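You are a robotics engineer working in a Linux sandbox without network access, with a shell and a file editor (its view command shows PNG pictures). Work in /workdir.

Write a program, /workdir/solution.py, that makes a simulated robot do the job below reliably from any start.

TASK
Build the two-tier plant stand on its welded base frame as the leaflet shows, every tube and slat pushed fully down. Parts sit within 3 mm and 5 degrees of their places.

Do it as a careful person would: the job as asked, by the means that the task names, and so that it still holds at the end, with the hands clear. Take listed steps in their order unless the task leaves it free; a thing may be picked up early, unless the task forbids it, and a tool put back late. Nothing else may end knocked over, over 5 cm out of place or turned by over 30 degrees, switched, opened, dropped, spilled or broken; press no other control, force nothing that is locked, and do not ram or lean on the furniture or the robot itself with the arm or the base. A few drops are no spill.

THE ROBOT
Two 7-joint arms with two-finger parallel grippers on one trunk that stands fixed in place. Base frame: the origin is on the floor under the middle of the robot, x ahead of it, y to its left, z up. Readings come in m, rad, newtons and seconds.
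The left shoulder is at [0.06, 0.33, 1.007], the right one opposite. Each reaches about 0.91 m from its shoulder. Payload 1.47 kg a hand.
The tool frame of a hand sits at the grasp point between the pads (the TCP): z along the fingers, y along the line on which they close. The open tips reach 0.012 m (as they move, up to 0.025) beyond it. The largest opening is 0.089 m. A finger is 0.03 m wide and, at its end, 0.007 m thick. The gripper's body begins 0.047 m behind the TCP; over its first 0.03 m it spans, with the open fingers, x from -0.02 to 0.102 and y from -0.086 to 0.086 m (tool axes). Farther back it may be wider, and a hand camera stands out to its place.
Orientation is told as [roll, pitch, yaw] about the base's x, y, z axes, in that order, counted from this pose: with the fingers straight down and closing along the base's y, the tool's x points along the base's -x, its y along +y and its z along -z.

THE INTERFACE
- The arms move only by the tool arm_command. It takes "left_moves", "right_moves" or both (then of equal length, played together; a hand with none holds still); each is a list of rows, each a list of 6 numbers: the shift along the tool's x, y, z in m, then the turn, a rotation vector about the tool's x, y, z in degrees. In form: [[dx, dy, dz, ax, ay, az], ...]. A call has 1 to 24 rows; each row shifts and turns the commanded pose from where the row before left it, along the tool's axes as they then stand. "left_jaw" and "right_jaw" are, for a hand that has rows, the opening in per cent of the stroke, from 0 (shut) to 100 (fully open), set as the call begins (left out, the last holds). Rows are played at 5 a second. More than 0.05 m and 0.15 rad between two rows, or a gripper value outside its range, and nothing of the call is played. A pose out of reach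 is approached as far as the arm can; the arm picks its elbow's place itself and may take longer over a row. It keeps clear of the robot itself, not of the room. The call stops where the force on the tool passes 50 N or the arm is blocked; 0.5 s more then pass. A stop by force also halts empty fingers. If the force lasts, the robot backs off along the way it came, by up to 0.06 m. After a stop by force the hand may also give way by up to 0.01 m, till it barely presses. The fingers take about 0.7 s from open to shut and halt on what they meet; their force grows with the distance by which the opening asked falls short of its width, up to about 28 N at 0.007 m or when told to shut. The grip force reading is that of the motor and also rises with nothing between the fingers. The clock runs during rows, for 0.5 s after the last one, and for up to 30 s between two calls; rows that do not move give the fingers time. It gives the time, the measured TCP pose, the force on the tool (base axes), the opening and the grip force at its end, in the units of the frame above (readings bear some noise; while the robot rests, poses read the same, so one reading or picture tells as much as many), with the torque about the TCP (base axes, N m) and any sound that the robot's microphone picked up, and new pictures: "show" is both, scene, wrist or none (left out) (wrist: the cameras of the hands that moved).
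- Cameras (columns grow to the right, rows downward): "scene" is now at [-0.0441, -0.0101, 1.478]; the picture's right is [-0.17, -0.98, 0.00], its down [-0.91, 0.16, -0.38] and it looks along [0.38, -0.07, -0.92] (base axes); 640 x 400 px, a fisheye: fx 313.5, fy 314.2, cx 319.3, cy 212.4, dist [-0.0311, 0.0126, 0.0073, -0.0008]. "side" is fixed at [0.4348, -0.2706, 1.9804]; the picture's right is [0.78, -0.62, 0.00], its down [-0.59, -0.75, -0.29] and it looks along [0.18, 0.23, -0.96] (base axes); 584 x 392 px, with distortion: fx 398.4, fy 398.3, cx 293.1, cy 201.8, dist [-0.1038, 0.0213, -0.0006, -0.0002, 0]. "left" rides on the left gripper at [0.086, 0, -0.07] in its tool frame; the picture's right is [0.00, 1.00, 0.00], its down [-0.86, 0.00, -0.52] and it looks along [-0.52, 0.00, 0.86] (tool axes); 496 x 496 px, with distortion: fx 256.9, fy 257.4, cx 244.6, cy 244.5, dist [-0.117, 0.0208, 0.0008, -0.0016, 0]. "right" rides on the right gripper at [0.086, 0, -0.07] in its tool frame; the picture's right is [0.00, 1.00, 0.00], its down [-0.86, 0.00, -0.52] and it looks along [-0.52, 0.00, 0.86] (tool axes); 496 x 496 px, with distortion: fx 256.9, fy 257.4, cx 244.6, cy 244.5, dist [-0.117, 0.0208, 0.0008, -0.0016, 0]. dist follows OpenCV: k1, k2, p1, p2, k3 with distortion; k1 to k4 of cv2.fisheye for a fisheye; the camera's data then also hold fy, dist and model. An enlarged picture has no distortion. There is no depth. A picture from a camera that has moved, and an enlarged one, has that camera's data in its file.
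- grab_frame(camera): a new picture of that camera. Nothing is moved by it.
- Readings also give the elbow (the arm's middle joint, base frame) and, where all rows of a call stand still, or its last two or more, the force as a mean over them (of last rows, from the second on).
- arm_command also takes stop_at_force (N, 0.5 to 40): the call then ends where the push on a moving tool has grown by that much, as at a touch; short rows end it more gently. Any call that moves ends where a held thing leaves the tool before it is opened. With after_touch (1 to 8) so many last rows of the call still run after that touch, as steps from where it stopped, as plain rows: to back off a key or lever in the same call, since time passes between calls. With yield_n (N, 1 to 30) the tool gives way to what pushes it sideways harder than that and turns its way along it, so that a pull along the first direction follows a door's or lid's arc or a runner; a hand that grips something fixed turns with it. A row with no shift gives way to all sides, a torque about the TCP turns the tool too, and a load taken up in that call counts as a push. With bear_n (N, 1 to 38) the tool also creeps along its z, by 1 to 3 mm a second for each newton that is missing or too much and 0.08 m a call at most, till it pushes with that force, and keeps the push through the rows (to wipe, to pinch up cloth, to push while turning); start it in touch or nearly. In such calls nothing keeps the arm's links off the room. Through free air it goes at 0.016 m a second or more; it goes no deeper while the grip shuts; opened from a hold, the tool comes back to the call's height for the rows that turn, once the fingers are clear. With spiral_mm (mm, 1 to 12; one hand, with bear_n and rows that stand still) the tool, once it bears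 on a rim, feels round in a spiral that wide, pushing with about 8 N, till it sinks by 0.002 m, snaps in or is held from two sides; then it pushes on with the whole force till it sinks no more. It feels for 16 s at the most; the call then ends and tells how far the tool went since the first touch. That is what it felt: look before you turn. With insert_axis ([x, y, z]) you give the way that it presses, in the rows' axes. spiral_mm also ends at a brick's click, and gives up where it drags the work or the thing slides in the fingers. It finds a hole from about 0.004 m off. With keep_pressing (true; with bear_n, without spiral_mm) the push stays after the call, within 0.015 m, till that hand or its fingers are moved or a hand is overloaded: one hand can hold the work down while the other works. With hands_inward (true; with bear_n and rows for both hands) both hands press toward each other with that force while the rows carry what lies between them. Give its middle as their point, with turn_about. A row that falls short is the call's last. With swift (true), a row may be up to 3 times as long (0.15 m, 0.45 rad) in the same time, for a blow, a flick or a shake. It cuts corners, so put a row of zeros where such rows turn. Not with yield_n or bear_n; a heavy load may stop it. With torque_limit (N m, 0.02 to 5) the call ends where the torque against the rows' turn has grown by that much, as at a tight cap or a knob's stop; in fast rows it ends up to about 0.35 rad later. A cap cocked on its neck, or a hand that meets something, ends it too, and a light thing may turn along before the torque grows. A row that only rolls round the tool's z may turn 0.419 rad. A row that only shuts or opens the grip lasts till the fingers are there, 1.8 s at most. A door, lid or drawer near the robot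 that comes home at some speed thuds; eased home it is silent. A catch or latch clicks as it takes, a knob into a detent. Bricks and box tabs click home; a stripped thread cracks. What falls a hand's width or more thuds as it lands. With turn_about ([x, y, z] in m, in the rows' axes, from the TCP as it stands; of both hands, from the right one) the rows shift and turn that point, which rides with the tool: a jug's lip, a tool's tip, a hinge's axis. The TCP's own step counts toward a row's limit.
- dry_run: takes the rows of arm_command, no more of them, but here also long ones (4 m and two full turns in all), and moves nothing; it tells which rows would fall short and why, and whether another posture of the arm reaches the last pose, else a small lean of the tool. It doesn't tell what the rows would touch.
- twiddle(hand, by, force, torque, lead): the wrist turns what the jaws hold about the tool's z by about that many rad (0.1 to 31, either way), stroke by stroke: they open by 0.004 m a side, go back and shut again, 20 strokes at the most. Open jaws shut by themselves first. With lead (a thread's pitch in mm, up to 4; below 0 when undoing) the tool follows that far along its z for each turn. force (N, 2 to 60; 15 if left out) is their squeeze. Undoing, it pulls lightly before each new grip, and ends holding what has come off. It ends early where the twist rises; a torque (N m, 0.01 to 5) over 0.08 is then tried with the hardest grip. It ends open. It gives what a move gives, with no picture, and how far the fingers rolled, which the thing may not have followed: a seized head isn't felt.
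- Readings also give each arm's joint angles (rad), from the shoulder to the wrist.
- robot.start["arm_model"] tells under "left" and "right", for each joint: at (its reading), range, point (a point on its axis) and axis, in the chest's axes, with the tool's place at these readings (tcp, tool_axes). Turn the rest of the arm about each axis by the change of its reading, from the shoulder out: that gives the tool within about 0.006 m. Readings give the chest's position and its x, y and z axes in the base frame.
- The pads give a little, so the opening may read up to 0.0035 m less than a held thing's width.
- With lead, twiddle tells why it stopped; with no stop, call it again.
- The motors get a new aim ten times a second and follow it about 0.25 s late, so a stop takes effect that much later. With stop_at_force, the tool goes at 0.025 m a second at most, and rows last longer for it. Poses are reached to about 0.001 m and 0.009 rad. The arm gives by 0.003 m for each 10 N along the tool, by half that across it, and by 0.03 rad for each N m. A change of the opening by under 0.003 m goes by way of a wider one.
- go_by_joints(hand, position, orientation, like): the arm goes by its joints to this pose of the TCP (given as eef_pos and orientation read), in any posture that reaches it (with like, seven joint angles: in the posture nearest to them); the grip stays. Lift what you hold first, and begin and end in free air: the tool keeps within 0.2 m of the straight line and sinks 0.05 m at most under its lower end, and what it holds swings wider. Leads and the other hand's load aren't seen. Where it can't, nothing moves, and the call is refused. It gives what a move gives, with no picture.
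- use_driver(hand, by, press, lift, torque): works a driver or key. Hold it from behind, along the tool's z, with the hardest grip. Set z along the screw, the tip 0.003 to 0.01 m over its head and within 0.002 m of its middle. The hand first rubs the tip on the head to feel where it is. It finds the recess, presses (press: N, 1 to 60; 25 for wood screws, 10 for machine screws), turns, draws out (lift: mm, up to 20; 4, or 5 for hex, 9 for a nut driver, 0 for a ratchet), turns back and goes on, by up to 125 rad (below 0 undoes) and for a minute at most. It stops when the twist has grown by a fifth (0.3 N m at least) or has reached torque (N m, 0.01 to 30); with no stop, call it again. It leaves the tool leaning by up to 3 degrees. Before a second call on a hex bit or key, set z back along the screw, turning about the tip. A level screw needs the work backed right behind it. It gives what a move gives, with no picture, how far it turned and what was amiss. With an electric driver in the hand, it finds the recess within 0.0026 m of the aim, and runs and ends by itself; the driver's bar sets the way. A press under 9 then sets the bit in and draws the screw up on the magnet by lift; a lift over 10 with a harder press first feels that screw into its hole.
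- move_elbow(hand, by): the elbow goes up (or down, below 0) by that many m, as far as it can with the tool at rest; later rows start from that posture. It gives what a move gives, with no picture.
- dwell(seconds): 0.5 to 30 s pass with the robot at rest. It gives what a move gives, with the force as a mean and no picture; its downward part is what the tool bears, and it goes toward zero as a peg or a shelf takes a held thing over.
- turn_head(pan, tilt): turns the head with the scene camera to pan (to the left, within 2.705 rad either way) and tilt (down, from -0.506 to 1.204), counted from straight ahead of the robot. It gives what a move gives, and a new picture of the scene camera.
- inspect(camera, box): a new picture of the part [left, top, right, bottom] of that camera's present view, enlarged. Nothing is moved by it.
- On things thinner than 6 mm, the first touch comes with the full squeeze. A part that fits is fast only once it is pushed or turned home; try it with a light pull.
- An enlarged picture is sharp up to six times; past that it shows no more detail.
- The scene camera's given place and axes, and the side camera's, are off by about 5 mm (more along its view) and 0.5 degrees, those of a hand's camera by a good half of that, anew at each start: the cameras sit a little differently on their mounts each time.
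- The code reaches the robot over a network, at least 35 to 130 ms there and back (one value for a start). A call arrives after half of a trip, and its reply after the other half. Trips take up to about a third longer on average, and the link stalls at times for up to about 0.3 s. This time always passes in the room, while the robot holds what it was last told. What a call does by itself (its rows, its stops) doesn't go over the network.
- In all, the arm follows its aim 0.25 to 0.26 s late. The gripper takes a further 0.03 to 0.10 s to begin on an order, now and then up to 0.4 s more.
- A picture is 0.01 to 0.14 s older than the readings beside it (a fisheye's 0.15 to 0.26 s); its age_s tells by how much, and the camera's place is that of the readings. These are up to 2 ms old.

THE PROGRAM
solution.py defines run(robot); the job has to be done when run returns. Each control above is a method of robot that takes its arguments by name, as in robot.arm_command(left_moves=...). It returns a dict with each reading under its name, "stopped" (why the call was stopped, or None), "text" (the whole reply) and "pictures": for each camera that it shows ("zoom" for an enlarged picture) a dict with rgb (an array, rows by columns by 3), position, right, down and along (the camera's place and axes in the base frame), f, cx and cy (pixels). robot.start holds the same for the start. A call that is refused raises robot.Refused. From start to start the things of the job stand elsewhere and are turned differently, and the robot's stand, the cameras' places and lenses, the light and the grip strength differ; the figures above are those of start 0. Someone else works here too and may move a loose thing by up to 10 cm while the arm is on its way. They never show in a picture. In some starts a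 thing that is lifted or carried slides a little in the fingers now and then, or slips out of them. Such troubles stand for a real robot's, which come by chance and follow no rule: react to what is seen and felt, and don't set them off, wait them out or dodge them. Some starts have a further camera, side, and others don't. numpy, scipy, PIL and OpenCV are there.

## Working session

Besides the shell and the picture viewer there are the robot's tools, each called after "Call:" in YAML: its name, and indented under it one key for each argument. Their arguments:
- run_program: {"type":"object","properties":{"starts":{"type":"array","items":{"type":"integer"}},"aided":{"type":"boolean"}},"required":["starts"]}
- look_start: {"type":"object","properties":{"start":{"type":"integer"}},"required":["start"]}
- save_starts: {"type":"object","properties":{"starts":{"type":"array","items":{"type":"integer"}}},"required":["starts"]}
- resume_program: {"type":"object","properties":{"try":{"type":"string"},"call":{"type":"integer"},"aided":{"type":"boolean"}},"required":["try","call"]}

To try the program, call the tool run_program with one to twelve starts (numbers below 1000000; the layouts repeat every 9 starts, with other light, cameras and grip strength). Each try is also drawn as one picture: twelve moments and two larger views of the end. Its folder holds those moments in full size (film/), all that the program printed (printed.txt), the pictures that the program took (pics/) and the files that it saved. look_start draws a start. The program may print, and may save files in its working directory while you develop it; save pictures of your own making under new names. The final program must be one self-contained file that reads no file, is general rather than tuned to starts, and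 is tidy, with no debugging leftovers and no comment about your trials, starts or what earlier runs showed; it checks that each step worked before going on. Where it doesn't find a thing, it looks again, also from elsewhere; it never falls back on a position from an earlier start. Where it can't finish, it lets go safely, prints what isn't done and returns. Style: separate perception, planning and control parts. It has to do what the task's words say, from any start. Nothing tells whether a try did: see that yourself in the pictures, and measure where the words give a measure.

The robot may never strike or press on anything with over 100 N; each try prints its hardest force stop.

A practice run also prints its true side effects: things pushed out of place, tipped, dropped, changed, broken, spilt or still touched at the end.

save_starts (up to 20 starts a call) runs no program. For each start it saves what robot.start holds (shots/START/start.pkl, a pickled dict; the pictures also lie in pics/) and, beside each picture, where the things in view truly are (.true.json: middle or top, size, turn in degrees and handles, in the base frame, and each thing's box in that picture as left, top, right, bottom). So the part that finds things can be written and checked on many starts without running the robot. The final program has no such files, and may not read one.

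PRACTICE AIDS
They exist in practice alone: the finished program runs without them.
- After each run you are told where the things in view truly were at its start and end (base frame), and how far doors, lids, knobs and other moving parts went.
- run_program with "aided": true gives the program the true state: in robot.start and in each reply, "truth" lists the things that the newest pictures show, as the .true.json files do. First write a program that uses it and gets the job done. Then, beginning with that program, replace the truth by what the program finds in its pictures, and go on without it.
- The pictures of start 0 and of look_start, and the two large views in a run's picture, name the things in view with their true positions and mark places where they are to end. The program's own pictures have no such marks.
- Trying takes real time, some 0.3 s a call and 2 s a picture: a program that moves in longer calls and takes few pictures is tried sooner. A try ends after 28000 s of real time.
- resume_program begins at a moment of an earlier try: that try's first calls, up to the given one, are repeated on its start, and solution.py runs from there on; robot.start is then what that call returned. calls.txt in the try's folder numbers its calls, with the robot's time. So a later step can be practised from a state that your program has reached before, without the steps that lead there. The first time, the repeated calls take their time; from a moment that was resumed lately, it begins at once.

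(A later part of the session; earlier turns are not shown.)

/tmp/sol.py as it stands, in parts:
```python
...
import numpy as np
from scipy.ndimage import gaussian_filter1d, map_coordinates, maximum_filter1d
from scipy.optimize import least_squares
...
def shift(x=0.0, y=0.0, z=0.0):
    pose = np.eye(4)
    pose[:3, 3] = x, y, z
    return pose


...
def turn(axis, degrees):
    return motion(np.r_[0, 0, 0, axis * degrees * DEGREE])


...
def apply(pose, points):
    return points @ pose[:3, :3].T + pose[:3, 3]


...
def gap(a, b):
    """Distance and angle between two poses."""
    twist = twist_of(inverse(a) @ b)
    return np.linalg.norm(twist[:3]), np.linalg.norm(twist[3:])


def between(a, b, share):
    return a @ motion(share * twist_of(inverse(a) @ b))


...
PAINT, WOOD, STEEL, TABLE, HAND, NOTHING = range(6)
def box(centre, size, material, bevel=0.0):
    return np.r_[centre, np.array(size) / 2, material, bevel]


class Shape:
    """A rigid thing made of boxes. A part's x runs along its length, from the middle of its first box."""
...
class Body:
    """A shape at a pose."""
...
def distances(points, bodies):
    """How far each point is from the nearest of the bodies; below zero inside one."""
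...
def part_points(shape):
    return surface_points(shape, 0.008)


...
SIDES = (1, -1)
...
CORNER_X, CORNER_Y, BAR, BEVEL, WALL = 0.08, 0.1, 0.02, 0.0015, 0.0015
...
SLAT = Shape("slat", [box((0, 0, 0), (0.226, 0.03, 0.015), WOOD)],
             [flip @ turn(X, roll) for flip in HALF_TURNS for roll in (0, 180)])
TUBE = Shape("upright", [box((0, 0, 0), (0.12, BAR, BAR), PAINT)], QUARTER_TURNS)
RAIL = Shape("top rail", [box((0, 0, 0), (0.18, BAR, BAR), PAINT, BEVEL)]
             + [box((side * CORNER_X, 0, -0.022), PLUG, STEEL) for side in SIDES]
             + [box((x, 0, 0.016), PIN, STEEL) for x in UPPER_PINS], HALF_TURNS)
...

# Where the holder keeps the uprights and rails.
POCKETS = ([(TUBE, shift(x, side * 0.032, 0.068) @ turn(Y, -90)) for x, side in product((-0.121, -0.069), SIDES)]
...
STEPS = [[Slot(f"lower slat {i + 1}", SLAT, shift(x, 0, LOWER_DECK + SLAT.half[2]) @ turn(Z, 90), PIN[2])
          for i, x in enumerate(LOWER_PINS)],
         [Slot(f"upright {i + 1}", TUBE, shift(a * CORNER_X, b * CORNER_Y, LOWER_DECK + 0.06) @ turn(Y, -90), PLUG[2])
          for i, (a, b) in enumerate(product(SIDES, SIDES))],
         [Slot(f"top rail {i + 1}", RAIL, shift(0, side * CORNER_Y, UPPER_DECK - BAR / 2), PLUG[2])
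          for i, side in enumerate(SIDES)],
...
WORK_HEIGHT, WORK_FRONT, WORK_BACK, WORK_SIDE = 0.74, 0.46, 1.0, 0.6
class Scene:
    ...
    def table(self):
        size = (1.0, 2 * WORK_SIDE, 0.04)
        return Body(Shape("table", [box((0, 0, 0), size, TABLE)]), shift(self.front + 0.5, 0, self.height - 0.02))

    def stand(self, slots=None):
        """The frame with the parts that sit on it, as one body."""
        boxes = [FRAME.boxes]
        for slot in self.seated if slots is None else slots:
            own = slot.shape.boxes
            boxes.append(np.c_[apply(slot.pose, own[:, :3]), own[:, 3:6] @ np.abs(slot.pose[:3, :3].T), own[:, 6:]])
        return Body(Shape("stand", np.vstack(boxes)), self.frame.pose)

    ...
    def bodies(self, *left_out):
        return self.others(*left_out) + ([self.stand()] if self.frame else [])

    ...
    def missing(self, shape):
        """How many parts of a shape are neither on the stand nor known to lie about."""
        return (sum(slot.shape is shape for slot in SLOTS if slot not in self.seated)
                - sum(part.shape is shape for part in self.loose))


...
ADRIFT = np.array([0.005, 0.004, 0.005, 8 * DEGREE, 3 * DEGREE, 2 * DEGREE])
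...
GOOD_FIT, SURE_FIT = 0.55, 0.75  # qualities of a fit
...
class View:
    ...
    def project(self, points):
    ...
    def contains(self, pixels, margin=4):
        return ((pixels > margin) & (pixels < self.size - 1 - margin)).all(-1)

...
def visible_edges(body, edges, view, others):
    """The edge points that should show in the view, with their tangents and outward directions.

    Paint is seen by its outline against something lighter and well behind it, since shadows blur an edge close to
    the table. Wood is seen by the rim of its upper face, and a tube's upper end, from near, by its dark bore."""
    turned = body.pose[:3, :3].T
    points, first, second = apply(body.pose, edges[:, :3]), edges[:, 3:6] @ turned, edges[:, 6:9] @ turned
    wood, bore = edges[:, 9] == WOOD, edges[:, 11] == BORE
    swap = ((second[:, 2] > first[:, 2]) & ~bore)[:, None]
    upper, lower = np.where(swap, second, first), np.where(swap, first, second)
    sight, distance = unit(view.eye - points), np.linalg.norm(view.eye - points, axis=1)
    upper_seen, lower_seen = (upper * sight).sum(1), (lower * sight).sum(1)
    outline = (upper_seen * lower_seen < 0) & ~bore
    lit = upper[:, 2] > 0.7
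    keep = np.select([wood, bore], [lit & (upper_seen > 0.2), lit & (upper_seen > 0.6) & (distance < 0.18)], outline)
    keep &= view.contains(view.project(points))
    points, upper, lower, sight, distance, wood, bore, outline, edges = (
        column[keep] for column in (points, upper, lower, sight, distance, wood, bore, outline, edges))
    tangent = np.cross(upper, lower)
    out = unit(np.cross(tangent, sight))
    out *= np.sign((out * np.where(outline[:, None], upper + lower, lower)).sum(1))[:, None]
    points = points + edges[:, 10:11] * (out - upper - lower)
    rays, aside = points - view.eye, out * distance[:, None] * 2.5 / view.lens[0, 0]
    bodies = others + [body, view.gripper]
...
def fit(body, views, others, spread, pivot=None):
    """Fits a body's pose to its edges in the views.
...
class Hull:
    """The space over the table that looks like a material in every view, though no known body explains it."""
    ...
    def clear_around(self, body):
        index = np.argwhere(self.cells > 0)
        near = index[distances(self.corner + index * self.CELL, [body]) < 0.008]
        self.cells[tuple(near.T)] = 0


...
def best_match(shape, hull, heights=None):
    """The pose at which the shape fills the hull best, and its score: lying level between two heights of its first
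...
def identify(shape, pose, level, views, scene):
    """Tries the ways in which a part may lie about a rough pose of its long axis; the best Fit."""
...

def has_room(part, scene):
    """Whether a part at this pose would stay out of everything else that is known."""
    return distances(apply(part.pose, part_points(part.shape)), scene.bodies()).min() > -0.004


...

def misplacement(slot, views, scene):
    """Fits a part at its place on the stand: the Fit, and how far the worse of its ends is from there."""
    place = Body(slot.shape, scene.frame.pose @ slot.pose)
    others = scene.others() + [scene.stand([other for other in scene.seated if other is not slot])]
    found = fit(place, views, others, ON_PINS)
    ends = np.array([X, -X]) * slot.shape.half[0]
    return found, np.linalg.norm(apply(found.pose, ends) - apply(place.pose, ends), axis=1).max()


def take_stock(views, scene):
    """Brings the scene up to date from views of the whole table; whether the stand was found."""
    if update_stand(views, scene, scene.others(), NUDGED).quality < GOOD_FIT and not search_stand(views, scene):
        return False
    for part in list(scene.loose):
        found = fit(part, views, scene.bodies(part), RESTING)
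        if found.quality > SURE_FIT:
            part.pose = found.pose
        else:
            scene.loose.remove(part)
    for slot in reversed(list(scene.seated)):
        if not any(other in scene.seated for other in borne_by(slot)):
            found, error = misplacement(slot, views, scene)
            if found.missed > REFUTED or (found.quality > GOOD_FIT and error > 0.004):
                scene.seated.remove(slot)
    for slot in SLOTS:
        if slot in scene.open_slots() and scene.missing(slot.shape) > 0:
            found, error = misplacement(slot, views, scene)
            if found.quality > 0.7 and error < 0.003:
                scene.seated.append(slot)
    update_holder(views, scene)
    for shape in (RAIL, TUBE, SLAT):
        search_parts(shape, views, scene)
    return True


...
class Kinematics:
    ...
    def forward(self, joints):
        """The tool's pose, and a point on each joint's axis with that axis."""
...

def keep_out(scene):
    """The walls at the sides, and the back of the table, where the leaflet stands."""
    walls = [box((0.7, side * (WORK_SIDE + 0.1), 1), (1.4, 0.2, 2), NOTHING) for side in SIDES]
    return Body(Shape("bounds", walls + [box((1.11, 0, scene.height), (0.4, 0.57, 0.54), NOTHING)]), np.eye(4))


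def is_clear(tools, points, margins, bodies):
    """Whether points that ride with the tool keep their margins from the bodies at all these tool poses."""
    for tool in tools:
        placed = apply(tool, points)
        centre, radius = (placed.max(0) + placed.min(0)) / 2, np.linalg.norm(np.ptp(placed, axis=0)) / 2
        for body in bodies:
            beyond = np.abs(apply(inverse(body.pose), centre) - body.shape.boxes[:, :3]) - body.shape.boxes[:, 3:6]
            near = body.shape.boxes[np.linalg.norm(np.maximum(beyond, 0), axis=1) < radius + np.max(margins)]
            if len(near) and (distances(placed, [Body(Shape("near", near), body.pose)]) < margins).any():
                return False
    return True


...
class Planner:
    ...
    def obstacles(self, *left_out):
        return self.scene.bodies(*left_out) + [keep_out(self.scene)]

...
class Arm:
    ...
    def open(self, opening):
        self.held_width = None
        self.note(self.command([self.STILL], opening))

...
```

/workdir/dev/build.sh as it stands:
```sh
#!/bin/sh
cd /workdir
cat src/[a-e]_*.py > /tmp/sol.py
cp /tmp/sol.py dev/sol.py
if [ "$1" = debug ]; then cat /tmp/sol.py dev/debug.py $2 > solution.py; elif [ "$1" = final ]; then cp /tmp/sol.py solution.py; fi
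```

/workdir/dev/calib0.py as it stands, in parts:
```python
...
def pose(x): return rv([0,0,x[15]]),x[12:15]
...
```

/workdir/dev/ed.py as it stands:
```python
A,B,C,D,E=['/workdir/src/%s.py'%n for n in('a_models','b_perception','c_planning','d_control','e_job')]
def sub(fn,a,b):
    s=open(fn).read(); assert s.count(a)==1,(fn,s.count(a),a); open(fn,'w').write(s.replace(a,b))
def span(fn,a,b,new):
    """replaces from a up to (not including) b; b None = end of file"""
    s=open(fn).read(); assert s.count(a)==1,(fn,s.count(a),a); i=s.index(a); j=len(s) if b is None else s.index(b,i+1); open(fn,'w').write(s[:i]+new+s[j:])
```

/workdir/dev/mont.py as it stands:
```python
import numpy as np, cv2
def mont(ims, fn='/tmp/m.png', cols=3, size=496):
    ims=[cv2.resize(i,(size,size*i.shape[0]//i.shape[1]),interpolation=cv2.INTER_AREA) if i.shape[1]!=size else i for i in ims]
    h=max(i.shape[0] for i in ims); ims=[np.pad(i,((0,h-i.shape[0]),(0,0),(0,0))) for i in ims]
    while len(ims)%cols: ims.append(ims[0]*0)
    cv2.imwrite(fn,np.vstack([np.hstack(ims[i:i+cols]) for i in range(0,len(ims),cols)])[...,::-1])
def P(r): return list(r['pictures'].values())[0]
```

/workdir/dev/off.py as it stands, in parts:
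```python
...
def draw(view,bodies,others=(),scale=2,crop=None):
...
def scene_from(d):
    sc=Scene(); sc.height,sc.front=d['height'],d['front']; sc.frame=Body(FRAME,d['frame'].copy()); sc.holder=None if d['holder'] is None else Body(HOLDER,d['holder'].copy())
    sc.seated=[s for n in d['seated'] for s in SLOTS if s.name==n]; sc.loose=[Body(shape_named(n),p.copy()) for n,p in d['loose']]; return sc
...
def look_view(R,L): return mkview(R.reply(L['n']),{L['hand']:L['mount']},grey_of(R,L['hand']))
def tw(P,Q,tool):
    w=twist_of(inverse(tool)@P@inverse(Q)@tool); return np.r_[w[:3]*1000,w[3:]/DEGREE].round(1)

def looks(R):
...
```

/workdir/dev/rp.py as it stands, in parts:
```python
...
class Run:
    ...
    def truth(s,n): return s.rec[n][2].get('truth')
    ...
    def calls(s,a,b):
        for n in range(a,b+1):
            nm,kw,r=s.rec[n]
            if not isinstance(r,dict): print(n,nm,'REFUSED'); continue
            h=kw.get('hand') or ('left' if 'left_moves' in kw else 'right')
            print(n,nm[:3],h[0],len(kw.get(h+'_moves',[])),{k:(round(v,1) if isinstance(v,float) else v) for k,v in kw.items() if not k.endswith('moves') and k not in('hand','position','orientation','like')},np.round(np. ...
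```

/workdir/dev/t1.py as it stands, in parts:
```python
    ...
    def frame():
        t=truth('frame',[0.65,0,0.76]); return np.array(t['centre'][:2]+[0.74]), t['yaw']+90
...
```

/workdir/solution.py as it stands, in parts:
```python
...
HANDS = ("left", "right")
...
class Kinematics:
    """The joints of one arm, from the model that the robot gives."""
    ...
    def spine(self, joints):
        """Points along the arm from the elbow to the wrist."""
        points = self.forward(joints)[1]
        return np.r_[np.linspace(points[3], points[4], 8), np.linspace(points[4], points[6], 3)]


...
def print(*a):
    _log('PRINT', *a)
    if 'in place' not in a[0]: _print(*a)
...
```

```bash
cd /workdir; cat > /tmp/a.py <<'E'
import sys; sys.path.insert(0,'/workdir/dev')
from rp import *
from off import *
import collections
for d in sorted(glob.glob('runs/010_*')+glob.glob('runs/008_*')):
    R=Run(os.path.basename(d)); K={h:Kinematics(R.rec[0][2],h) for h in HANDS}
    mx={h:(0,0) for h in HANDS}; sw=[]
    for n,(nm,kw,r) in enumerate(R.rec):
        if not isinstance(r,dict): continue
        for h in HANDS:
            s=K[h].spine(np.array(r[h+'_joint angles'])); m=np.abs(s[:,1]).max()
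            if m>mx[h][0] and n>3: mx[h]=(round(m,3),n,int(np.abs(s[:,1]).argmax()))
        if nm=='go_by_joints':
            h=kw['hand']; p=R.rec[n-1][2]
            if isinstance(p,dict) and 0.012<p[h+'_grip_width']<0.033 and p[h+'_finger_force']>10:
                sw.append((n,np.round(np.array(r[h+'_joint angles'])-p[h+'_joint angles'],1).tolist()))
        if 'lean' in r['text'] and 'leant' in r['text']:
            h=kw.get('hand') or ('left' if 'left_moves' in kw else 'right')
            print('   ',n,[l[:200] for l in r['text'].split('\n') if 'leant' in l], K[h].spine(np.array(r[h+'_joint angles']))[[0,7,10]].round(2).tolist())
    print(os.path.basename(d),mx,sw)
R=Run('010_start2'); print(R.rec[237][2]['text'][:900]); R.calls(232,240)
E
python /tmp/a.py; grep -rl dry_run dev/*.py runs/00[2-5]*/solution.py
```

```text
008_start1 {'left': (np.float64(0.459), 350, 10), 'right': (np.float64(0.462), 306, 10)} [(55, [-0.3, 0.3, 0.6, -0.6, 0.2, 0.6, -1.6]), (78, [-0.2, 0.2, 0.6, -0.2, 0.3, 0.5, -1.6]), (146, [0.7, 0.2, -0.6, -0.2, -0.5, -0.5, 2.0]), (216, [0.6, -0.4, -0.1, 0.6, -1.0, -0.7, 2.6])]
008_start3 {'left': (np.float64(0.39), 334, 10), 'right': (np.float64(0.464), 121, 10)} [(54, [-0.5, 0.5, 0.7, -0.8, 0.5, 0.6, -2.0]), (76, [-0.4, 0.4, 0.8, -0.6, 0.2, 0.6, -1.5]), (175, [0.7, 0.5, -0.4, -0.6, -0.6, -0.4, 2.0])]
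008_start4 {'left': (np.float64(0.49), 476, 10), 'right': (np.float64(0.432), 425, 10)} [(77, [-0.3, 0.2, 0.6, -0.3, 0.3, 0.5, -1.7]), (208, [0.8, 0.3, -0.5, -0.4, -0.5, -0.5, 2.0])]
008_start5 {'left': (np.float64(0.498), 310, 10), 'right': (np.float64(0.41), 292, 10)} [(53, [-0.5, 0.6, 0.8, -0.9, 0.5, 0.7, -2.1]), (187, [-0.3, 0.0, 0.4, -0.2, 0.6, 0.6, -1.7])]
008_start6 {'left': (np.float64(0.459), 391, 10), 'right': (np.float64(0.426), 368, 10)} [(53, [-0.4, 0.6, 0.7, -0.9, 0.6, 0.7, -2.2]), (75, [-0.2, 0.2, 0.6, -0.4, 0.3, 0.6, -1.6]), (161, [-0.3, 0.9, 0.4, -1.3, 0.3, 0.9, -1.7]), (254, [-0.3, 0.2, 0.4, -0.4, 0.7, 0.6, -1.8])]
008_start7 {'left': (np.float64(0.453), 357, 10), 'right': (np.float64(0.417), 336, 10)} [(54, [-0.3, 0.3, 0.6, -0.6, 0.3, 0.6, -1.8]), (141, [0.7, 0.4, -0.5, -0.4, -0.5, -0.4, 2.0])]
008_start8 {'left': (np.float64(0.48), 302, 10), 'right': (np.float64(0.489), 366, 10)} [(53, [-0.4, 0.6, 0.6, -0.9, 0.3, 0.8, -1.7]), (75, [-0.3, 0.1, 0.7, -0.1, 0.3, 0.5, -1.6]), (140, [0.7, 0.3, -0.6, -0.3, -0.6, -0.4, 1.9])]
010_start0 {'left': (np.float64(0.433), 130, 0), 'right': (np.float64(0.392), 432, 10)} [(55, [-0.4, 0.5, 0.8, -0.9, 0.4, 0.7, -1.8])]
010_start1 {'left': (np.float64(0.39), 664, 10), 'right': (np.float64(0.406), 414, 0)} []
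    237 ['the left forearm leant on something, up to 54 N'] [[0.24, 0.49, 1.18], [0.49, 0.32, 1.0], [0.6, 0.31, 0.93]]
    238 ['the left forearm leant on something, up to 58 N'] [[0.27, 0.5, 1.13], [0.5, 0.3, 0.94], [0.6, 0.29, 0.87]]
010_start2 {'left': (np.float64(0.501), 240, 0), 'right': (np.float64(0.441), 296, 10)} []
010_start3 {'left': (np.float64(0.483), 450, 10), 'right': (np.float64(0.39), 464, 10)} [(78, [-0.4, 0.2, 0.7, -0.3, 0.3, 0.5, -1.8]), (101, [-0.4, 0.4, 0.8, -0.6, 0.2, 0.6, -1.5]), (169, [0.6, 0.5, -0.4, -0.6, -0.6, -0.4, 1.9])]
    331 ['the right forearm leant on something, up to 14 N'] [[0.33, -0.22, 1.04], [0.63, -0.08, 0.91], [0.74, -0.03, 0.89]]
    407 ['the right forearm leant on something, up to 11 N'] [[0.34, -0.27, 1.07], [0.63, -0.14, 0.91], [0.75, -0.1, 0.89]]
010_start4 {'left': (np.float64(0.391), 136, 10), 'right': (np.float64(0.391), 145, 10)} [(85, [0.2, 0.2, -0.1, -0.4, 0.0, 0.4, 1.6])]
010_start5 {'left': (np.float64(0.499), 539, 10), 'right': (np.float64(0.464), 524, 10)} [(325, [-0.3, 0.0, 0.5, -0.2, 0.6, 0.6, -1.7])]
010_start6 {'left': (np.float64(0.455), 494, 10), 'right': (np.float64(0.425), 461, 10)} [(54, [-0.5, 0.6, 0.8, -0.9, 0.6, 0.7, -2.1]), (102, [-0.5, 0.4, 0.8, -0.6, 0.5, 0.6, -2.0]), (288, [-0.2, 0.3, 0.3, -0.4, 0.6, 0.7, -1.7]), (366, [-0.2, 0.0, 0.5, -0.1, -0.3, -0.0, -2.7])]
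010_start7 {'left': (np.float64(0.482), 402, 10), 'right': (np.float64(0.392), 507, 10)} [(53, [-0.3, 0.4, 0.6, -0.6, 0.3, 0.6, -1.8]), (202, [0.8, 0.5, -0.4, -0.6, -0.6, -0.5, 2.1])]
time: 527.7
left_eef_pos: [0.6713, 0.2129, 0.8427]
left_orientation: [0.833, 0.431, -2.859]
left_force: [-0.5, -0.6, -1.1]
left_moment: [0.0, 0.01, 0.0]
left_grip_width: 0.0147
left_finger_force: 28.1
left_joint angles: [-0.913, 0.881, 1.108, 2.082, 0.485, 0.079, -0.595]
left_elbow: [0.243, 0.493, 1.1741]
right_eef_pos: [0.5399, -0.37, 1.0607]
right_orientation: [0.005, 0.608, -3.136]
right_force: [-0.4, 0.9, 0.1]
right_moment: [0.03, 0.0, 0.0]
right_grip_width: 0.0
right_finger_force: 19.5
right_joint angles: [-0.026, -0.394, -0.066, 2.41, 0.054, 0.52, -0.138]
right_elbow: [-0.0033, -0.3311, 1.2973]
left joints allow a turn about the tool's z of: [3.665, -4.189]
the left forearm leant on something, up to 54 N
chest position: [-0.0001, -0.0, 1.0071]
chest axes: [[1.0, 0.0, 0.0], [0.0, 1.0, 0.0], [0.0, 0.0, 1.0]]
head pan, tilt: [-0.075, 0.84]
hardest press of base, trunk or arm so far: 5
232 arm l 8 {'stop_at_force': 5} [677.9 156.5 798.6] [  2.3  45.5 128.4] w30.8 [0.5, 0.2, -0.1]  t519
233 arm l 1 {'left_jaw': 0.0} [677.8 156.3 798.4] [  2.3  45.6 128.4] w15.2 [0.4, -0.1, -0.2]  t520
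234 arm l 2 {'show': 'wrist'} [677.8 156.3 798.4] [  2.3  45.6 128.4] w15.2 [0.0, 0.7, 0.8]  t521
235 arm l 7 {'stop_at_force': 20} [678.9 156.2 834.7] [  2.3  45.5 128.3] w15.2 [-0.2, -0.1, -0.7]  t523
236 arm l 1 {} [679.2 156.  840.1] [  2.3  45.5 128.4] w15.2 [0.3, 0.4, -0.5]  t524
237 arm l 11 {} [671.3 212.9 842.7] [  47.7   24.7 -163.8] w14.7 [-0.5, -0.6, -1.1] stopped in row 11 (left hand): the arm was blocked (forearm  t528
238 arm l 17 {'stop_at_force': 5} [672.8 197.9 778.1] [  47.5   25.1 -164.1] w14.7 [0.5, 0.9, -1.4] stopped in row 15 (left hand): the arm was blocked (forearm  t532
239 arm l 4 {'stop_at_force': 5} [673.2 197.1 771.6] [  47.6   24.8 -164.1] w15.3 [0.1, -0.6, 1.1] stopped in row 4 (left hand): the force on the tool changed  t534
240 arm l 1 {'left_jaw': 25.1} [672.1 197.  771.8] [  47.9   25.2 -163.9] w22.0 [0.3, -0.4, 0.9]  t535
```

```bash
cd /workdir; cat > /tmp/a.py <<'E'
import sys; sys.path.insert(0,'/workdir/dev')
from rp import *
from off import *
def track(K,q,a,b,W):
    d,an=gap(a,b); N=int(max(d/0.01,an/0.04))+1
    for s in np.linspace(0,1,N+1)[1:].tolist()+[1,1]:
        g=between(a,b,s); pose,points,axes=K.forward(q)
        e=np.r_[g[:3,3]-pose[:3,3],0.2*cv2.Rodrigues(g[:3,:3]@pose[:3,:3].T)[0].ravel()]
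        J=np.r_[np.cross(axes,pose[:3,3]-points).T,0.2*axes.T]*W
        q=q+W*(J.T@np.linalg.solve(J@J.T+1e-5*np.eye(6),e))
    return q
data=[]
for d in ['010_start2','010_start4','008_start6','010_start5']:
    R=Run(d); K={h:Kinematics(R.rec[0][2],h) for h in HANDS}
    for n,(nm,kw,r) in enumerate(R.rec):
        if nm!='arm_command' or not isinstance(r,dict) or not isinstance(R.rec[n-1][2],dict): continue
        h='left' if 'left_moves' in kw else 'right'; p=R.rec[n-1][2]
        q0,q1=np.array(p[h+'_joint angles']),np.array(r[h+'_joint angles'])
        if np.abs(q1-q0).max()>0.7: data.append((d,n,K[h],q0,q1))
print(len(data))
for W in ([1]*7,[1,1,1,1,1.5,1.5,1.5],[1,1,1,1,2,2,2],[1,1,1,1,.7,.7,.7]):
    errs=[]
    for d,n,K,q0,q1 in data:
        q=track(K,q0,K.forward(q0)[0],K.forward(q1)[0],np.array(W,float))
        errs.append((np.abs(q-q1).max(),np.linalg.norm(K.forward(q)[1][3]-K.forward(q1)[1][3])))
        if W==[1]*7 and (errs[-1][0]>0.3 or n==237): print(d,n,(q1-q0).round(1),(q-q1).round(2),K.forward(q)[1][3],K.forward(q1)[1][3])
    print(W,np.percentile(errs,[50,90,100],axis=0).T)
K=data[0][2]; print(K.limits)
E
python /tmp/a.py
```

```text
29
[1, 1, 1, 1, 1, 1, 1] [[0.01 0.01 0.04]
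 [0.   0.   0.  ]]
[1, 1, 1, 1, 1.5, 1.5, 1.5] [[0.18 0.3  0.42]
 [0.02 0.04 0.05]]
[1, 1, 1, 1, 2, 2, 2] [[0.27 0.49 0.7 ]
 [0.02 0.06 0.08]]
[1, 1, 1, 1, 0.7, 0.7, 0.7] [[0.17 0.27 0.38]
 [0.02 0.03 0.07]]
[[-2.93 -1.9  -2.93  0.07 -2.93 -1.54 -2.93]
 [ 2.93  1.94  2.93  3.04  2.93  2.99  2.93]]
```

```bash
cd /workdir; dev/build.sh; cat > /tmp/a.py <<'E'
import sys; sys.path.insert(0,'/workdir/dev')
from rp import *
from off import *
R=Run('010_start2'); Ls=[L for L in looks(R) if L['kind']=='look' and 81<=L['n']<=101]
views=[look_view(R,L) for L in Ls]; print([L['n'] for L in Ls])
S=[L for L in looks(R) if L['kind']=='stock' and L['n']>=99][0]; sc=scene_from(S['scene'])
best=None
for roll in (30,-30):
    g=shift(0.6705,0.009,0.778)@turn(Z,-90)@turn(X,roll)
    f=fit(Body(SLAT,g),views,sc.bodies(),ADRIFT/3,g); print(roll,f.quality,f.missed,f.support,tw(f.pose,g,g))
    if best is None or f.support>best.support: best=f
ims=[]
for v in views:
    im=draw(v,[Body(SLAT,best.pose)],sc.bodies(),3); c=(v.project(best.pose[:3,3])*3).astype(int)
    if v.contains(c/3,30):
        im=np.pad(im,((500,500),(500,500),(0,0))); ims.append(im[c[1]+500-240:c[1]+500+240,c[0]+500-380:c[0]+500+380])
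ims+= [ims[0]*0]*(len(ims)%2)
cv2.imwrite('/tmp/m.png',np.vstack([np.hstack(ims[i:i+2]) for i in range(0,min(len(ims),6),2)])[...,::-1])
E
python /tmp/a.py
```

```text
[84, 86, 88, 90, 93, 95, 97, 99]
30 0.2779783393501805 0.37326607818411095 487 [ -0.8  -0.5  -1.6 -17.2  -0.1   0.2]
-30 0.31666666666666665 0.28269484808454426 533 [ 0.8  0.8 -6.1 17.3  1.   0.2]
```

View /tmp/m.png

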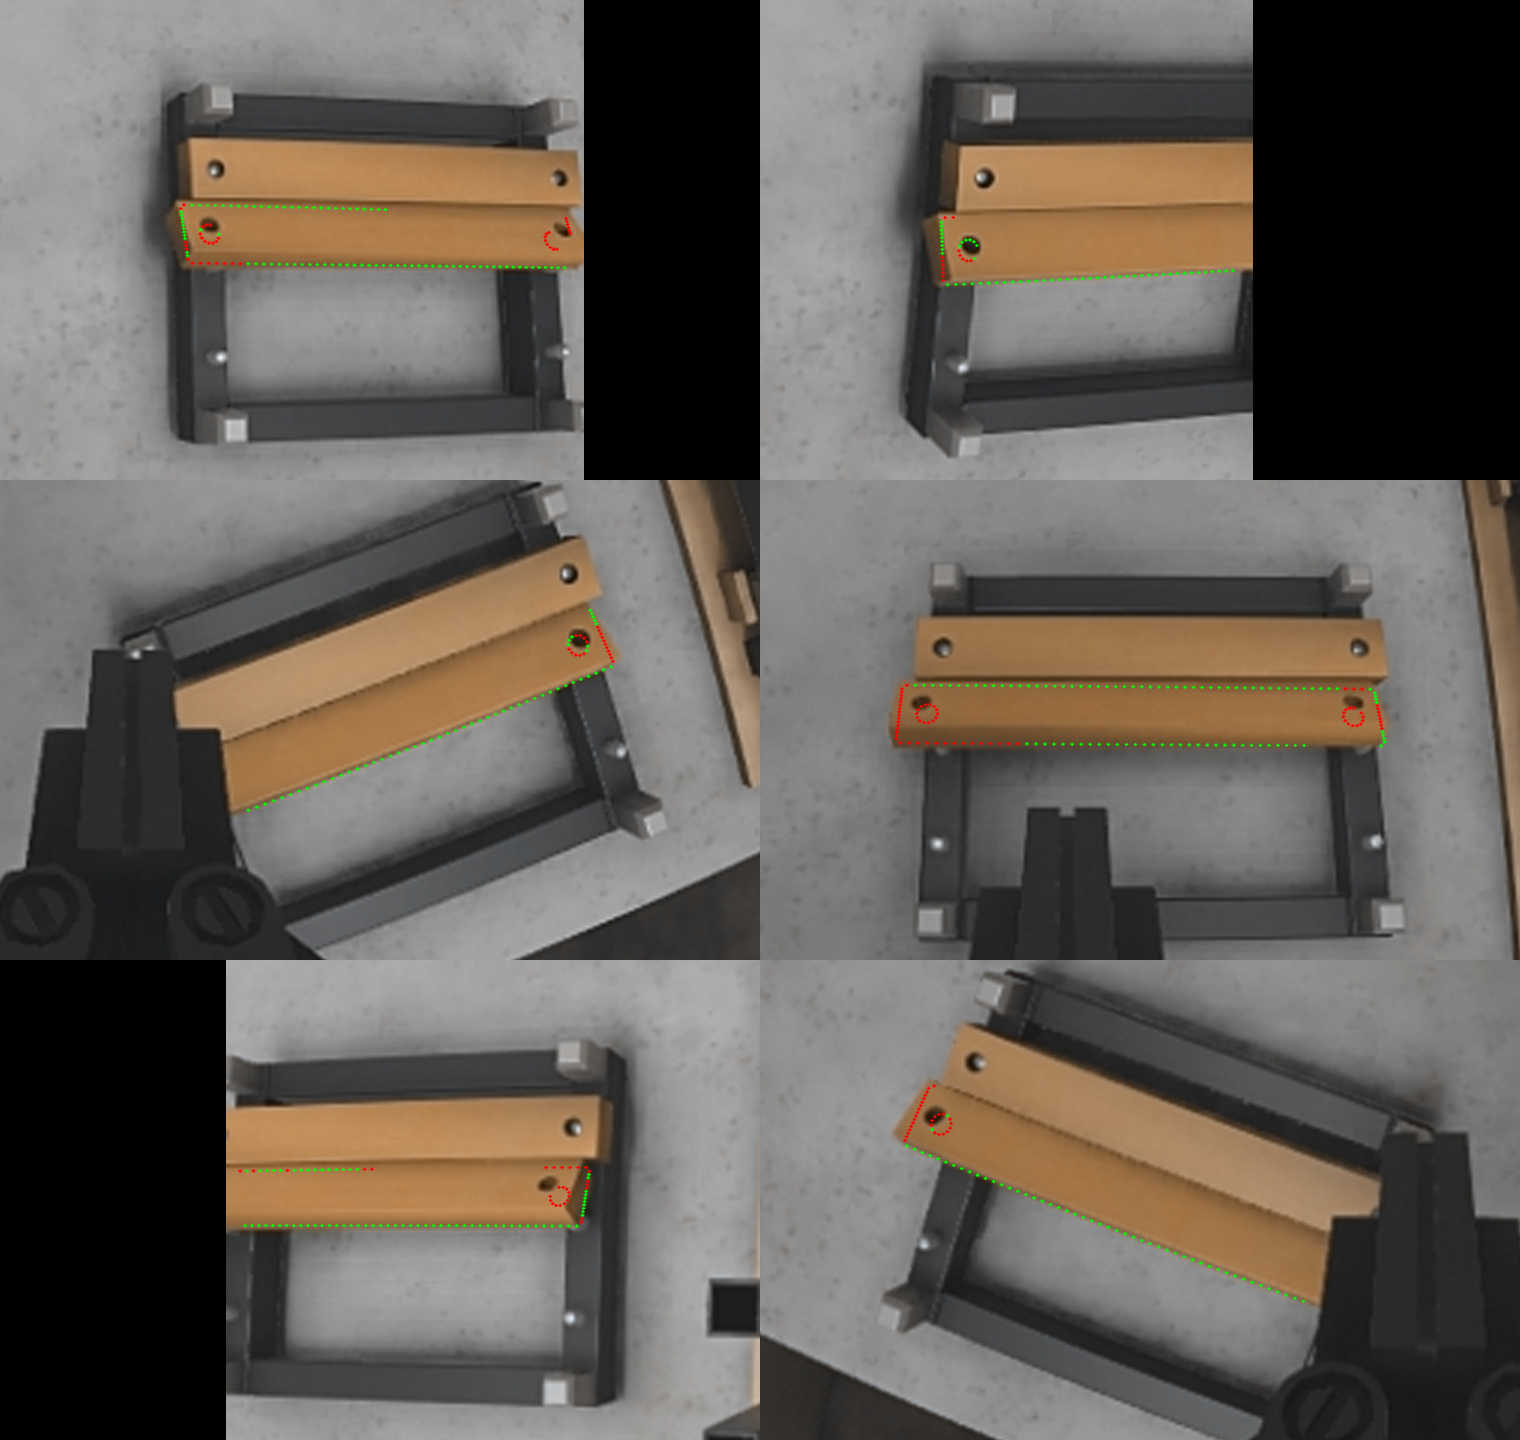

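```bash
cd /workdir; cat > /tmp/a.py <<'E'
import sys; sys.path.insert(0,'/workdir/dev')
from rp import *
from off import *
def jac(K,q):
    pose,points,axes=K.forward(q); return np.r_[np.cross(axes,pose[:3,3]-points).T,0.2*axes.T],pose
def track(K,q,a,b):
    d,an=gap(a,b); N=int(max(d/0.01,an/0.04))+1; sv=[];Q=[]
    for s in np.linspace(0,1,N+1)[1:].tolist()+[1,1]:
        g=between(a,b,s); J,pose=jac(K,q)
        e=np.r_[g[:3,3]-pose[:3,3],0.2*cv2.Rodrigues(g[:3,:3]@pose[:3,:3].T)[0].ravel()]
        q=q+(J.T@np.linalg.solve(J@J.T+1e-5*np.eye(6),e)); sv.append(np.linalg.svd(J)[1][-1]); Q.append(q)
    return np.array(Q),np.array(sv)
for d in sorted(glob.glob('runs/010_start[3567]')+glob.glob('runs/008_start[1456]')):
    R=Run(os.path.basename(d)); K={h:Kinematics(R.rec[0][2],h) for h in HANDS}; svs=[]
    for n,(nm,kw,r) in enumerate(R.rec):
        if not isinstance(r,dict) or not n: continue
        h=kw.get('hand') or ('left' if 'left_moves' in kw else 'right'); p=R.rec[n-1][2]
        if kw.get('stop_at_force')==12: svs.append(np.linalg.svd(jac(K[h],np.array(r[h+'_joint angles']))[0])[1][-1])
        if nm=='go_by_joints' and isinstance(p,dict) and 0.012<p[h+'_grip_width']<0.033 and p[h+'_finger_force']>10:
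            q0,q1=np.array(p[h+'_joint angles']),np.array(r[h+'_joint angles']); k=K[h]
            Q,sv=track(k,q0,k.forward(q0)[0],k.forward(q1)[0])
            print(n,h[0],'w%.0f'%(p[h+'_grip_width']*1000),'rot %.0f'%np.degrees(gap(k.forward(q0)[0],k.forward(q1)[0])[1]),Q[-1].round(1),q1.round(1),'sv %.3f %.3f / %.3f'%(sv.min(),sv[-1],np.linalg.svd(jac(k,q1)[0])[1][-1]),'elbow',k.forward(Q[-1])[1][3])
    print(d,np.round(np.array(svs)*1000))
E
python /tmp/a.py | sed 's/  */ /g'
```

```text
55 l w30 rot 89 [-0.1 1. 0.7 1.1 -0.1 1. -1.2] [ 0. 0.9 0.5 1.1 0.1 1. -1.3] sv 0.053 0.053 / 0.053 elbow [0.33 0.31 1.14]
78 l w30 rot 91 [-0.2 0.8 0.7 1.4 -0. 0.8 -1.2] [-0. 0.7 0.5 1.4 0.2 0.9 -1.3] sv 0.065 0.068 / 0.068 elbow [0.3 0.33 1.18]
146 r w20 rot 88 [ 0.4 0.5 -0.1 1.4 -0.2 0.7 0.4] [ 0.5 0.5 -0.2 1.4 -0.1 0.7 0.4] sv 0.069 0.069 / 0.068 elbow [ 0.24 -0.26 1.24]
216 r w20 rot 89 [-0.2 -0.1 0.7 2.3 -0.4 0.4 0.8] [ 0.2 -0.1 0.2 2.3 -0.5 0.4 0.8] sv 0.041 0.049 / 0.054 elbow [ 0.09 -0.3 1.3 ]
runs/008_start1 [59. 71. 79. 53. 71. 75. 41. 69. 55. 46. 61. 71. 73.]
77 l w30 rot 93 [-0.1 1. 0.7 1.2 -0.1 1. -1.2] [ 0. 0.9 0.5 1.2 0.1 1. -1.3] sv 0.054 0.054 / 0.054 elbow [0.33 0.32 1.14]
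208 r w20 rot 88 [ 0.4 0.6 -0.1 1.3 -0.2 0.8 0.4] [ 0.5 0.6 -0.3 1.3 -0. 0.8 0.3] sv 0.062 0.062 / 0.061 elbow [ 0.25 -0.26 1.23]
runs/008_start4 [59. 74. 83. 67. 74. 73. 75. 65. 56. 42. 57. 70. 74.]
53 l w30 rot 97 [-0.1 1. 0.7 1.1 -0.1 1. -1.2] [ 0. 0.9 0.5 1.1 0.1 1. -1.3] sv 0.046 0.053 / 0.053 elbow [0.33 0.32 1.14]
187 r w20 rot 86 [-0.1 0.2 0.3 1.9 0.6 1. -1.7] [-0.1 0.2 0.3 1.9 0.5 1. -1.7] sv 0.051 0.085 / 0.084 elbow [ 0.17 -0.32 1.28]
runs/008_start5 [58. 73. 83. 41. 70. 75. 78. 67. 57. 44. 57. 72. 70.]
53 l w30 rot 100 [-0.1 1. 0.8 1.1 -0.2 1. -1.2] [ 0.1 0.9 0.5 1.1 0.1 1. -1.3] sv 0.046 0.052 / 0.052 elbow [0.33 0.32 1.13]
75 l w30 rot 93 [-0.2 0.8 0.7 1.5 -0. 0.8 -1.2] [-0. 0.7 0.5 1.5 0.2 0.8 -1.4] sv 0.056 0.069 / 0.069 elbow [0.3 0.33 1.19]
161 r w20 rot 85 [ 0. 0.8 0.2 0.8 0.4 1.4 -1.4] [-0.1 0.8 0.5 0.9 0.1 1.4 -1.3] sv 0.034 0.034 / 0.033 elbow [ 0.3 -0.31 1.18]
254 r w20 rot 85 [ 0.3 0.2 -0.1 1.9 0.6 1. -1.7] [-0.1 0.2 0.3 1.9 0.6 1. -1.7] sv 0.044 0.090 / 0.085 elbow [ 0.16 -0.31 1.29]
runs/008_start6 [56. 73. 83. 68. 56. 73. 79. 68. 55. 49. 61. 70. 75.]
78 l w30 rot 95 [-0.1 1. 0.7 1.2 -0.1 1. -1.2] [ 0. 0.9 0.5 1.2 0.1 1. -1.3] sv 0.054 0.054 / 0.054 elbow [0.33 0.32 1.14]
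101 l w30 rot 91 [-0. 0.7 0.5 1.4 0.2 0.9 -1.3] [-0.1 0.7 0.6 1.4 0.1 0.9 -1.3] sv 0.051 0.066 / 0.066 elbow [0.28 0.31 1.21]
169 r w20 rot 80 [ 0.4 0.5 -0.1 1.3 -0.1 0.9 0.4] [ 0.5 0.6 -0.3 1.3 -0. 0.8 0.3] sv 0.062 0.062 / 0.062 elbow [ 0.24 -0.26 1.23]
runs/010_start3 [58. 73. 83. 66. 74. 74.]
325 r w20 rot 87 [ 0. 0.2 0.1 1.9 0.6 1. -1.7] [-0.1 0.2 0.3 1.9 0.5 1. -1.7] sv 0.051 0.087 / 0.085 elbow [ 0.17 -0.32 1.28]
runs/010_start5 [58. 73. 83. 68. 57. 91. 78. 62. 56. 45. 58. 72. 71.]
54 l w30 rot 100 [-0.1 1. 0.8 1.1 -0.2 1. -1.2] [ 0. 0.9 0.5 1.1 0.1 1. -1.3] sv 0.046 0.053 / 0.053 elbow [0.33 0.32 1.14]
102 l w30 rot 97 [-0.2 0.8 0.7 1.4 -0. 0.8 -1.2] [ 0. 0.7 0.5 1.4 0.2 0.8 -1.3] sv 0.047 0.068 / 0.068 elbow [0.3 0.33 1.18]
288 r w20 rot 86 [ 0.1 0.2 0.1 1.9 0.6 1. -1.7] [-0.1 0.2 0.3 1.9 0.5 1. -1.7] sv 0.045 0.088 / 0.084 elbow [ 0.17 -0.31 1.28]
366 r w20 rot 166 [ 0.3 0.7 0. 0.9 -0. 1.5 0.4] [ 0.3 0.7 0. 0.9 -0. 1.5 0.4] sv 0.037 0.037 / 0.037 elbow [ 0.28 -0.25 1.19]
runs/010_start6 [56. 72. 83. 70. 66. 43. 79. 68. 56. 42. 58. 74.]
53 l w30 rot 90 [-0.1 1. 0.7 1.1 -0.1 1. -1.2] [ 0. 0.9 0.5 1.1 0.1 1. -1.3] sv 0.052 0.052 / 0.052 elbow [0.33 0.32 1.14]
202 r w20 rot 87 [ 0.3 0.5 0. 1.3 -0.2 0.8 0.4] [ 0.5 0.5 -0.3 1.3 -0. 0.8 0.3] sv 0.064 0.064 / 0.063 elbow [ 0.24 -0.27 1.23]
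runs/010_start7 [56. 73. 82. 67. 73. 78.]
```

```bash
cd /workdir; cp -r src /tmp/src_010; cat > /tmp/e.py <<'E'
import sys; sys.path.insert(0,'/workdir/dev')
from ed import *
sub(A,"from scipy.ndimage import gaussian_filter1d, map_coordinates, maximum_filter1d","from scipy.ndimage import gaussian_filter1d, grey_erosion, map_coordinates, maximum_filter, maximum_filter1d")
sub(A,'''    def stand(self, slots=None):''','''    def bounds(self):
        """The walls at the sides, and the back of the table, where the leaflet stands."""
        walls = [box((0.7, side * (WORK_SIDE + 0.1), 1), (1.4, 0.2, 2), NOTHING) for side in SIDES]
        return Body(Shape("bounds", walls + [box((1.11, 0, self.height), (0.4, 0.57, 0.54), NOTHING)]), np.eye(4))

    def stand(self, slots=None):''')
sub(A,"# Where the holder keeps","PARTS = (RAIL, TUBE, SLAT)\n\n# Where the holder keeps")
# perception
sub(B,'''    the table. Wood is seen by the rim of its upper face, and a tube's upper end, from near, by its dark bore."""''',
'''    the table. Wood is seen by the rim of a face that the light from above falls on, unless the next face is lit
    as well. A tube's upper end is seen, from near, by its dark bore."""''')
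sub(B,'''    lit = upper[:, 2] > 0.7
    keep = np.select([wood, bore], [lit & (upper_seen > 0.2), lit & (upper_seen > 0.6) & (distance < 0.18)], outline)
''','''    rim = (upper[:, 2] > 0.35) & (upper_seen > 0.2) & (outline | (upper[:, 2] - lower[:, 2] > 0.6))
    keep = np.select([wood, bore], [rim, (upper[:, 2] > 0.7) & (upper_seen > 0.6) & (distance < 0.18)], outline)
''')
span(B,"def has_room(part, scene):","def misplacement(",'''def can_lie(part, scene):
    """Whether a part at this pose would stay out of everything else that is known, and rest on something."""
    points, core = part_points(part.shape), np.linspace(X, -X, 20) * (part.shape.half[0] - 0.01)
    room = distances(apply(part.pose, points), scene.bodies())
    if room.min() < -0.004 or distances(apply(part.pose, core), scene.bodies()).min() < 0:
        return False
    touching = points[room < 0.005, 0]
    return len(touching) > 0 and (abs(part.pose[2, 0]) > 0.8 or (touching.min() < 0.01 and touching.max() > -0.01))


def search_parts(shape, views, scene):
    """Looks for the missing parts of a shape: first lying level on the table, then in any attitude. Doubtful finds
    are taken only where sure ones don't make up the number."""
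    doubtful = []
    for level in (True, False):
        if scene.missing(shape) <= 0:
            return
        hull, failures = Hull(shape.material, views, scene, scene.bodies()), 0
        hull.clear_around(scene.bounds())
        for slot in set(STEPS[0]) & set(scene.seated):
            shadow = Shape("shadow", [box((0, 0, -0.02), (2 * CORNER_Y, 0.04, 0.04), NOTHING)])
            hull.clear_around(Body(shadow, scene.frame.pose @ slot.pose))
        while scene.missing(shape) > 0 and failures < 5:
            pose, score = best_match(shape, hull, scene.height + np.array([0.005, 0.012]) if level else None)
            if score < 0.25:
                break
            hull.clear_around(Body(shape, pose))
            found = identify(shape, pose, level, views, scene)
            if found.quality > SURE_FIT and can_lie(Body(shape, found.pose), scene):
                scene.loose.append(Body(shape, found.pose))
            else:
                doubtful += [found] if found.quality > GOOD_FIT else []
                failures += 1
    for found in sorted(doubtful, key=lambda found: -found.quality):
        if scene.missing(shape) > 0 and can_lie(Body(shape, found.pose), scene):
            scene.loose.append(Body(shape, found.pose))


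''')
sub(B,"    for shape in (RAIL, TUBE, SLAT):","    for shape in PARTS:")
span(C,"def keep_out(scene):","def is_clear(","")
sub(C,"return self.scene.bodies(*left_out) + [keep_out(self.scene)]","return self.scene.bodies(*left_out) + [self.scene.bounds()]")
sub(C,"[keep_out(self.scene)]","[self.scene.bounds()]")
E
python /tmp/e.py; dev/build.sh
cat > dev/t_stock.py <<'E'
"""Reruns take_stock on the recorded surveys and compares with the truth. usage: t_stock.py RUN[:n] ..."""
import sys,re; sys.path.insert(0,'/workdir/dev')
from rp import *
from off import *
NAMES={'wooden slat':SLAT,'upright tube':TUBE,'top rail':RAIL}
def surveys(R):
    Ls=looks(R); cur=[]
    for L in Ls:
        if L['kind']=='look':
            cur=cur+[L] if L['where'] in('look_from',) or L['up'] in('look_from','overview') else []
        else:
            if len(cur)>=6: yield cur[-8:],L
            cur=[]
def true_parts(R,cur):
    out=[]
    for L in cur:
        for t in R.truth(L['n']) or []:
            if t['name'] in NAMES and 'centre' in t and all(u['name']!=t['name'] or np.abs(np.array(u['centre'])-t['centre']).max()>0.003 for u in out): out.append(t)
    return out
def compare(R,cur,sc):
    have=[(b.shape,b.position,b) for b in sc.loose]+[(s.shape,(sc.frame.pose@s.pose)[:3,3],None) for s in sc.seated]; msg=[]
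    for t in true_parts(R,cur):
        sh=NAMES[t['name']]; c=np.array(t['centre'])
        def centre(h): return h[1] if sh is not RAIL else h[1]-0.006*(h[2].pose[:3,2] if h[2] else Z)
        m=[h for h in have if h[0] is sh and np.linalg.norm(centre(h)-c)<0.012]
        if m:
            have=[h for h in have if h is not m[0]]; e=np.linalg.norm(centre(m[0])-c)
            if e>0.004 or (t.get('tilt',0)%180>2): msg.append('%s e%.0f tilt%s'%(sh.name,e*1000,t.get('tilt')))
        elif c[2]>0.7: msg.append('MISSED %s %s %s %s'%(sh.name,t['centre'],t['yaw'],t.get('tilt')))
    return msg+['GHOST %s %s'%(h[0].name,h[1].round(3)) for h in have if h[2]]
if __name__=='__main__':
  for a in sys.argv[1:]:
    name,*ns=a.split(':'); R=Run(name); last=None
    for cur,S in surveys(R):
        if cur[-1]['scene']['frame'] is None or not np.any(cur[-1]['mount']) or (ns and str(S['n']) not in ns): continue
        key=str(sorted(t['centre'] for t in true_parts(R,cur)))
        if key==last and not ns: continue
        last=key
        sc=scene_from(cur[-1]['scene']); views=[look_view(R,L) for L in cur]
        t=time.process_time(); ok=take_stock(views,sc)
        print(name,S['n'],ok,'%.0fs'%(time.process_time()-t),compare(R,cur,sc),flush=True)
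        pickle.dump(dict(height=sc.height,front=sc.front,frame=sc.frame.pose,holder=sc.holder.pose,seated=[s.name for s in sc.seated],loose=[(b.shape.name,b.pose) for b in sc.loose]),open('/tmp/scenes/%s_%d.pkl'%(name,S['n']),'wb'))
E
mkdir -p /tmp/scenes; export OMP_NUM_THREADS=1 OPENBLAS_NUM_THREADS=1
(python dev/t_stock.py 010_start2 010_start0 010_start3 010_start6 > /tmp/s1.txt 2>&1 &) ; (python dev/t_stock.py 010_start1 010_start4 010_start5 010_start7 > /tmp/s2.txt 2>&1 &); sleep 100; cat /tmp/s1.txt /tmp/s2.txt
```

```text
010_start2 99 True 13s ['slat e2 tilt30']
010_start2 134 True 18s ['slat e2 tilt30']
010_start2 189 True 30s ['MISSED slat [0.672, 0.008, 0.778] -90.0 28']
010_start1 74 True 5s []
010_start1 129 True 12s ['slat e1 tilt5']
010_start1 208 True 10s ['upright e1 tilt90']
010_start1 234 True 25s ['upright e1 tilt90']
010_start1 259 True 26s ['upright e1 tilt90', 'MISSED upright [0.645, -0.174, 0.808] -90.0 24']
```

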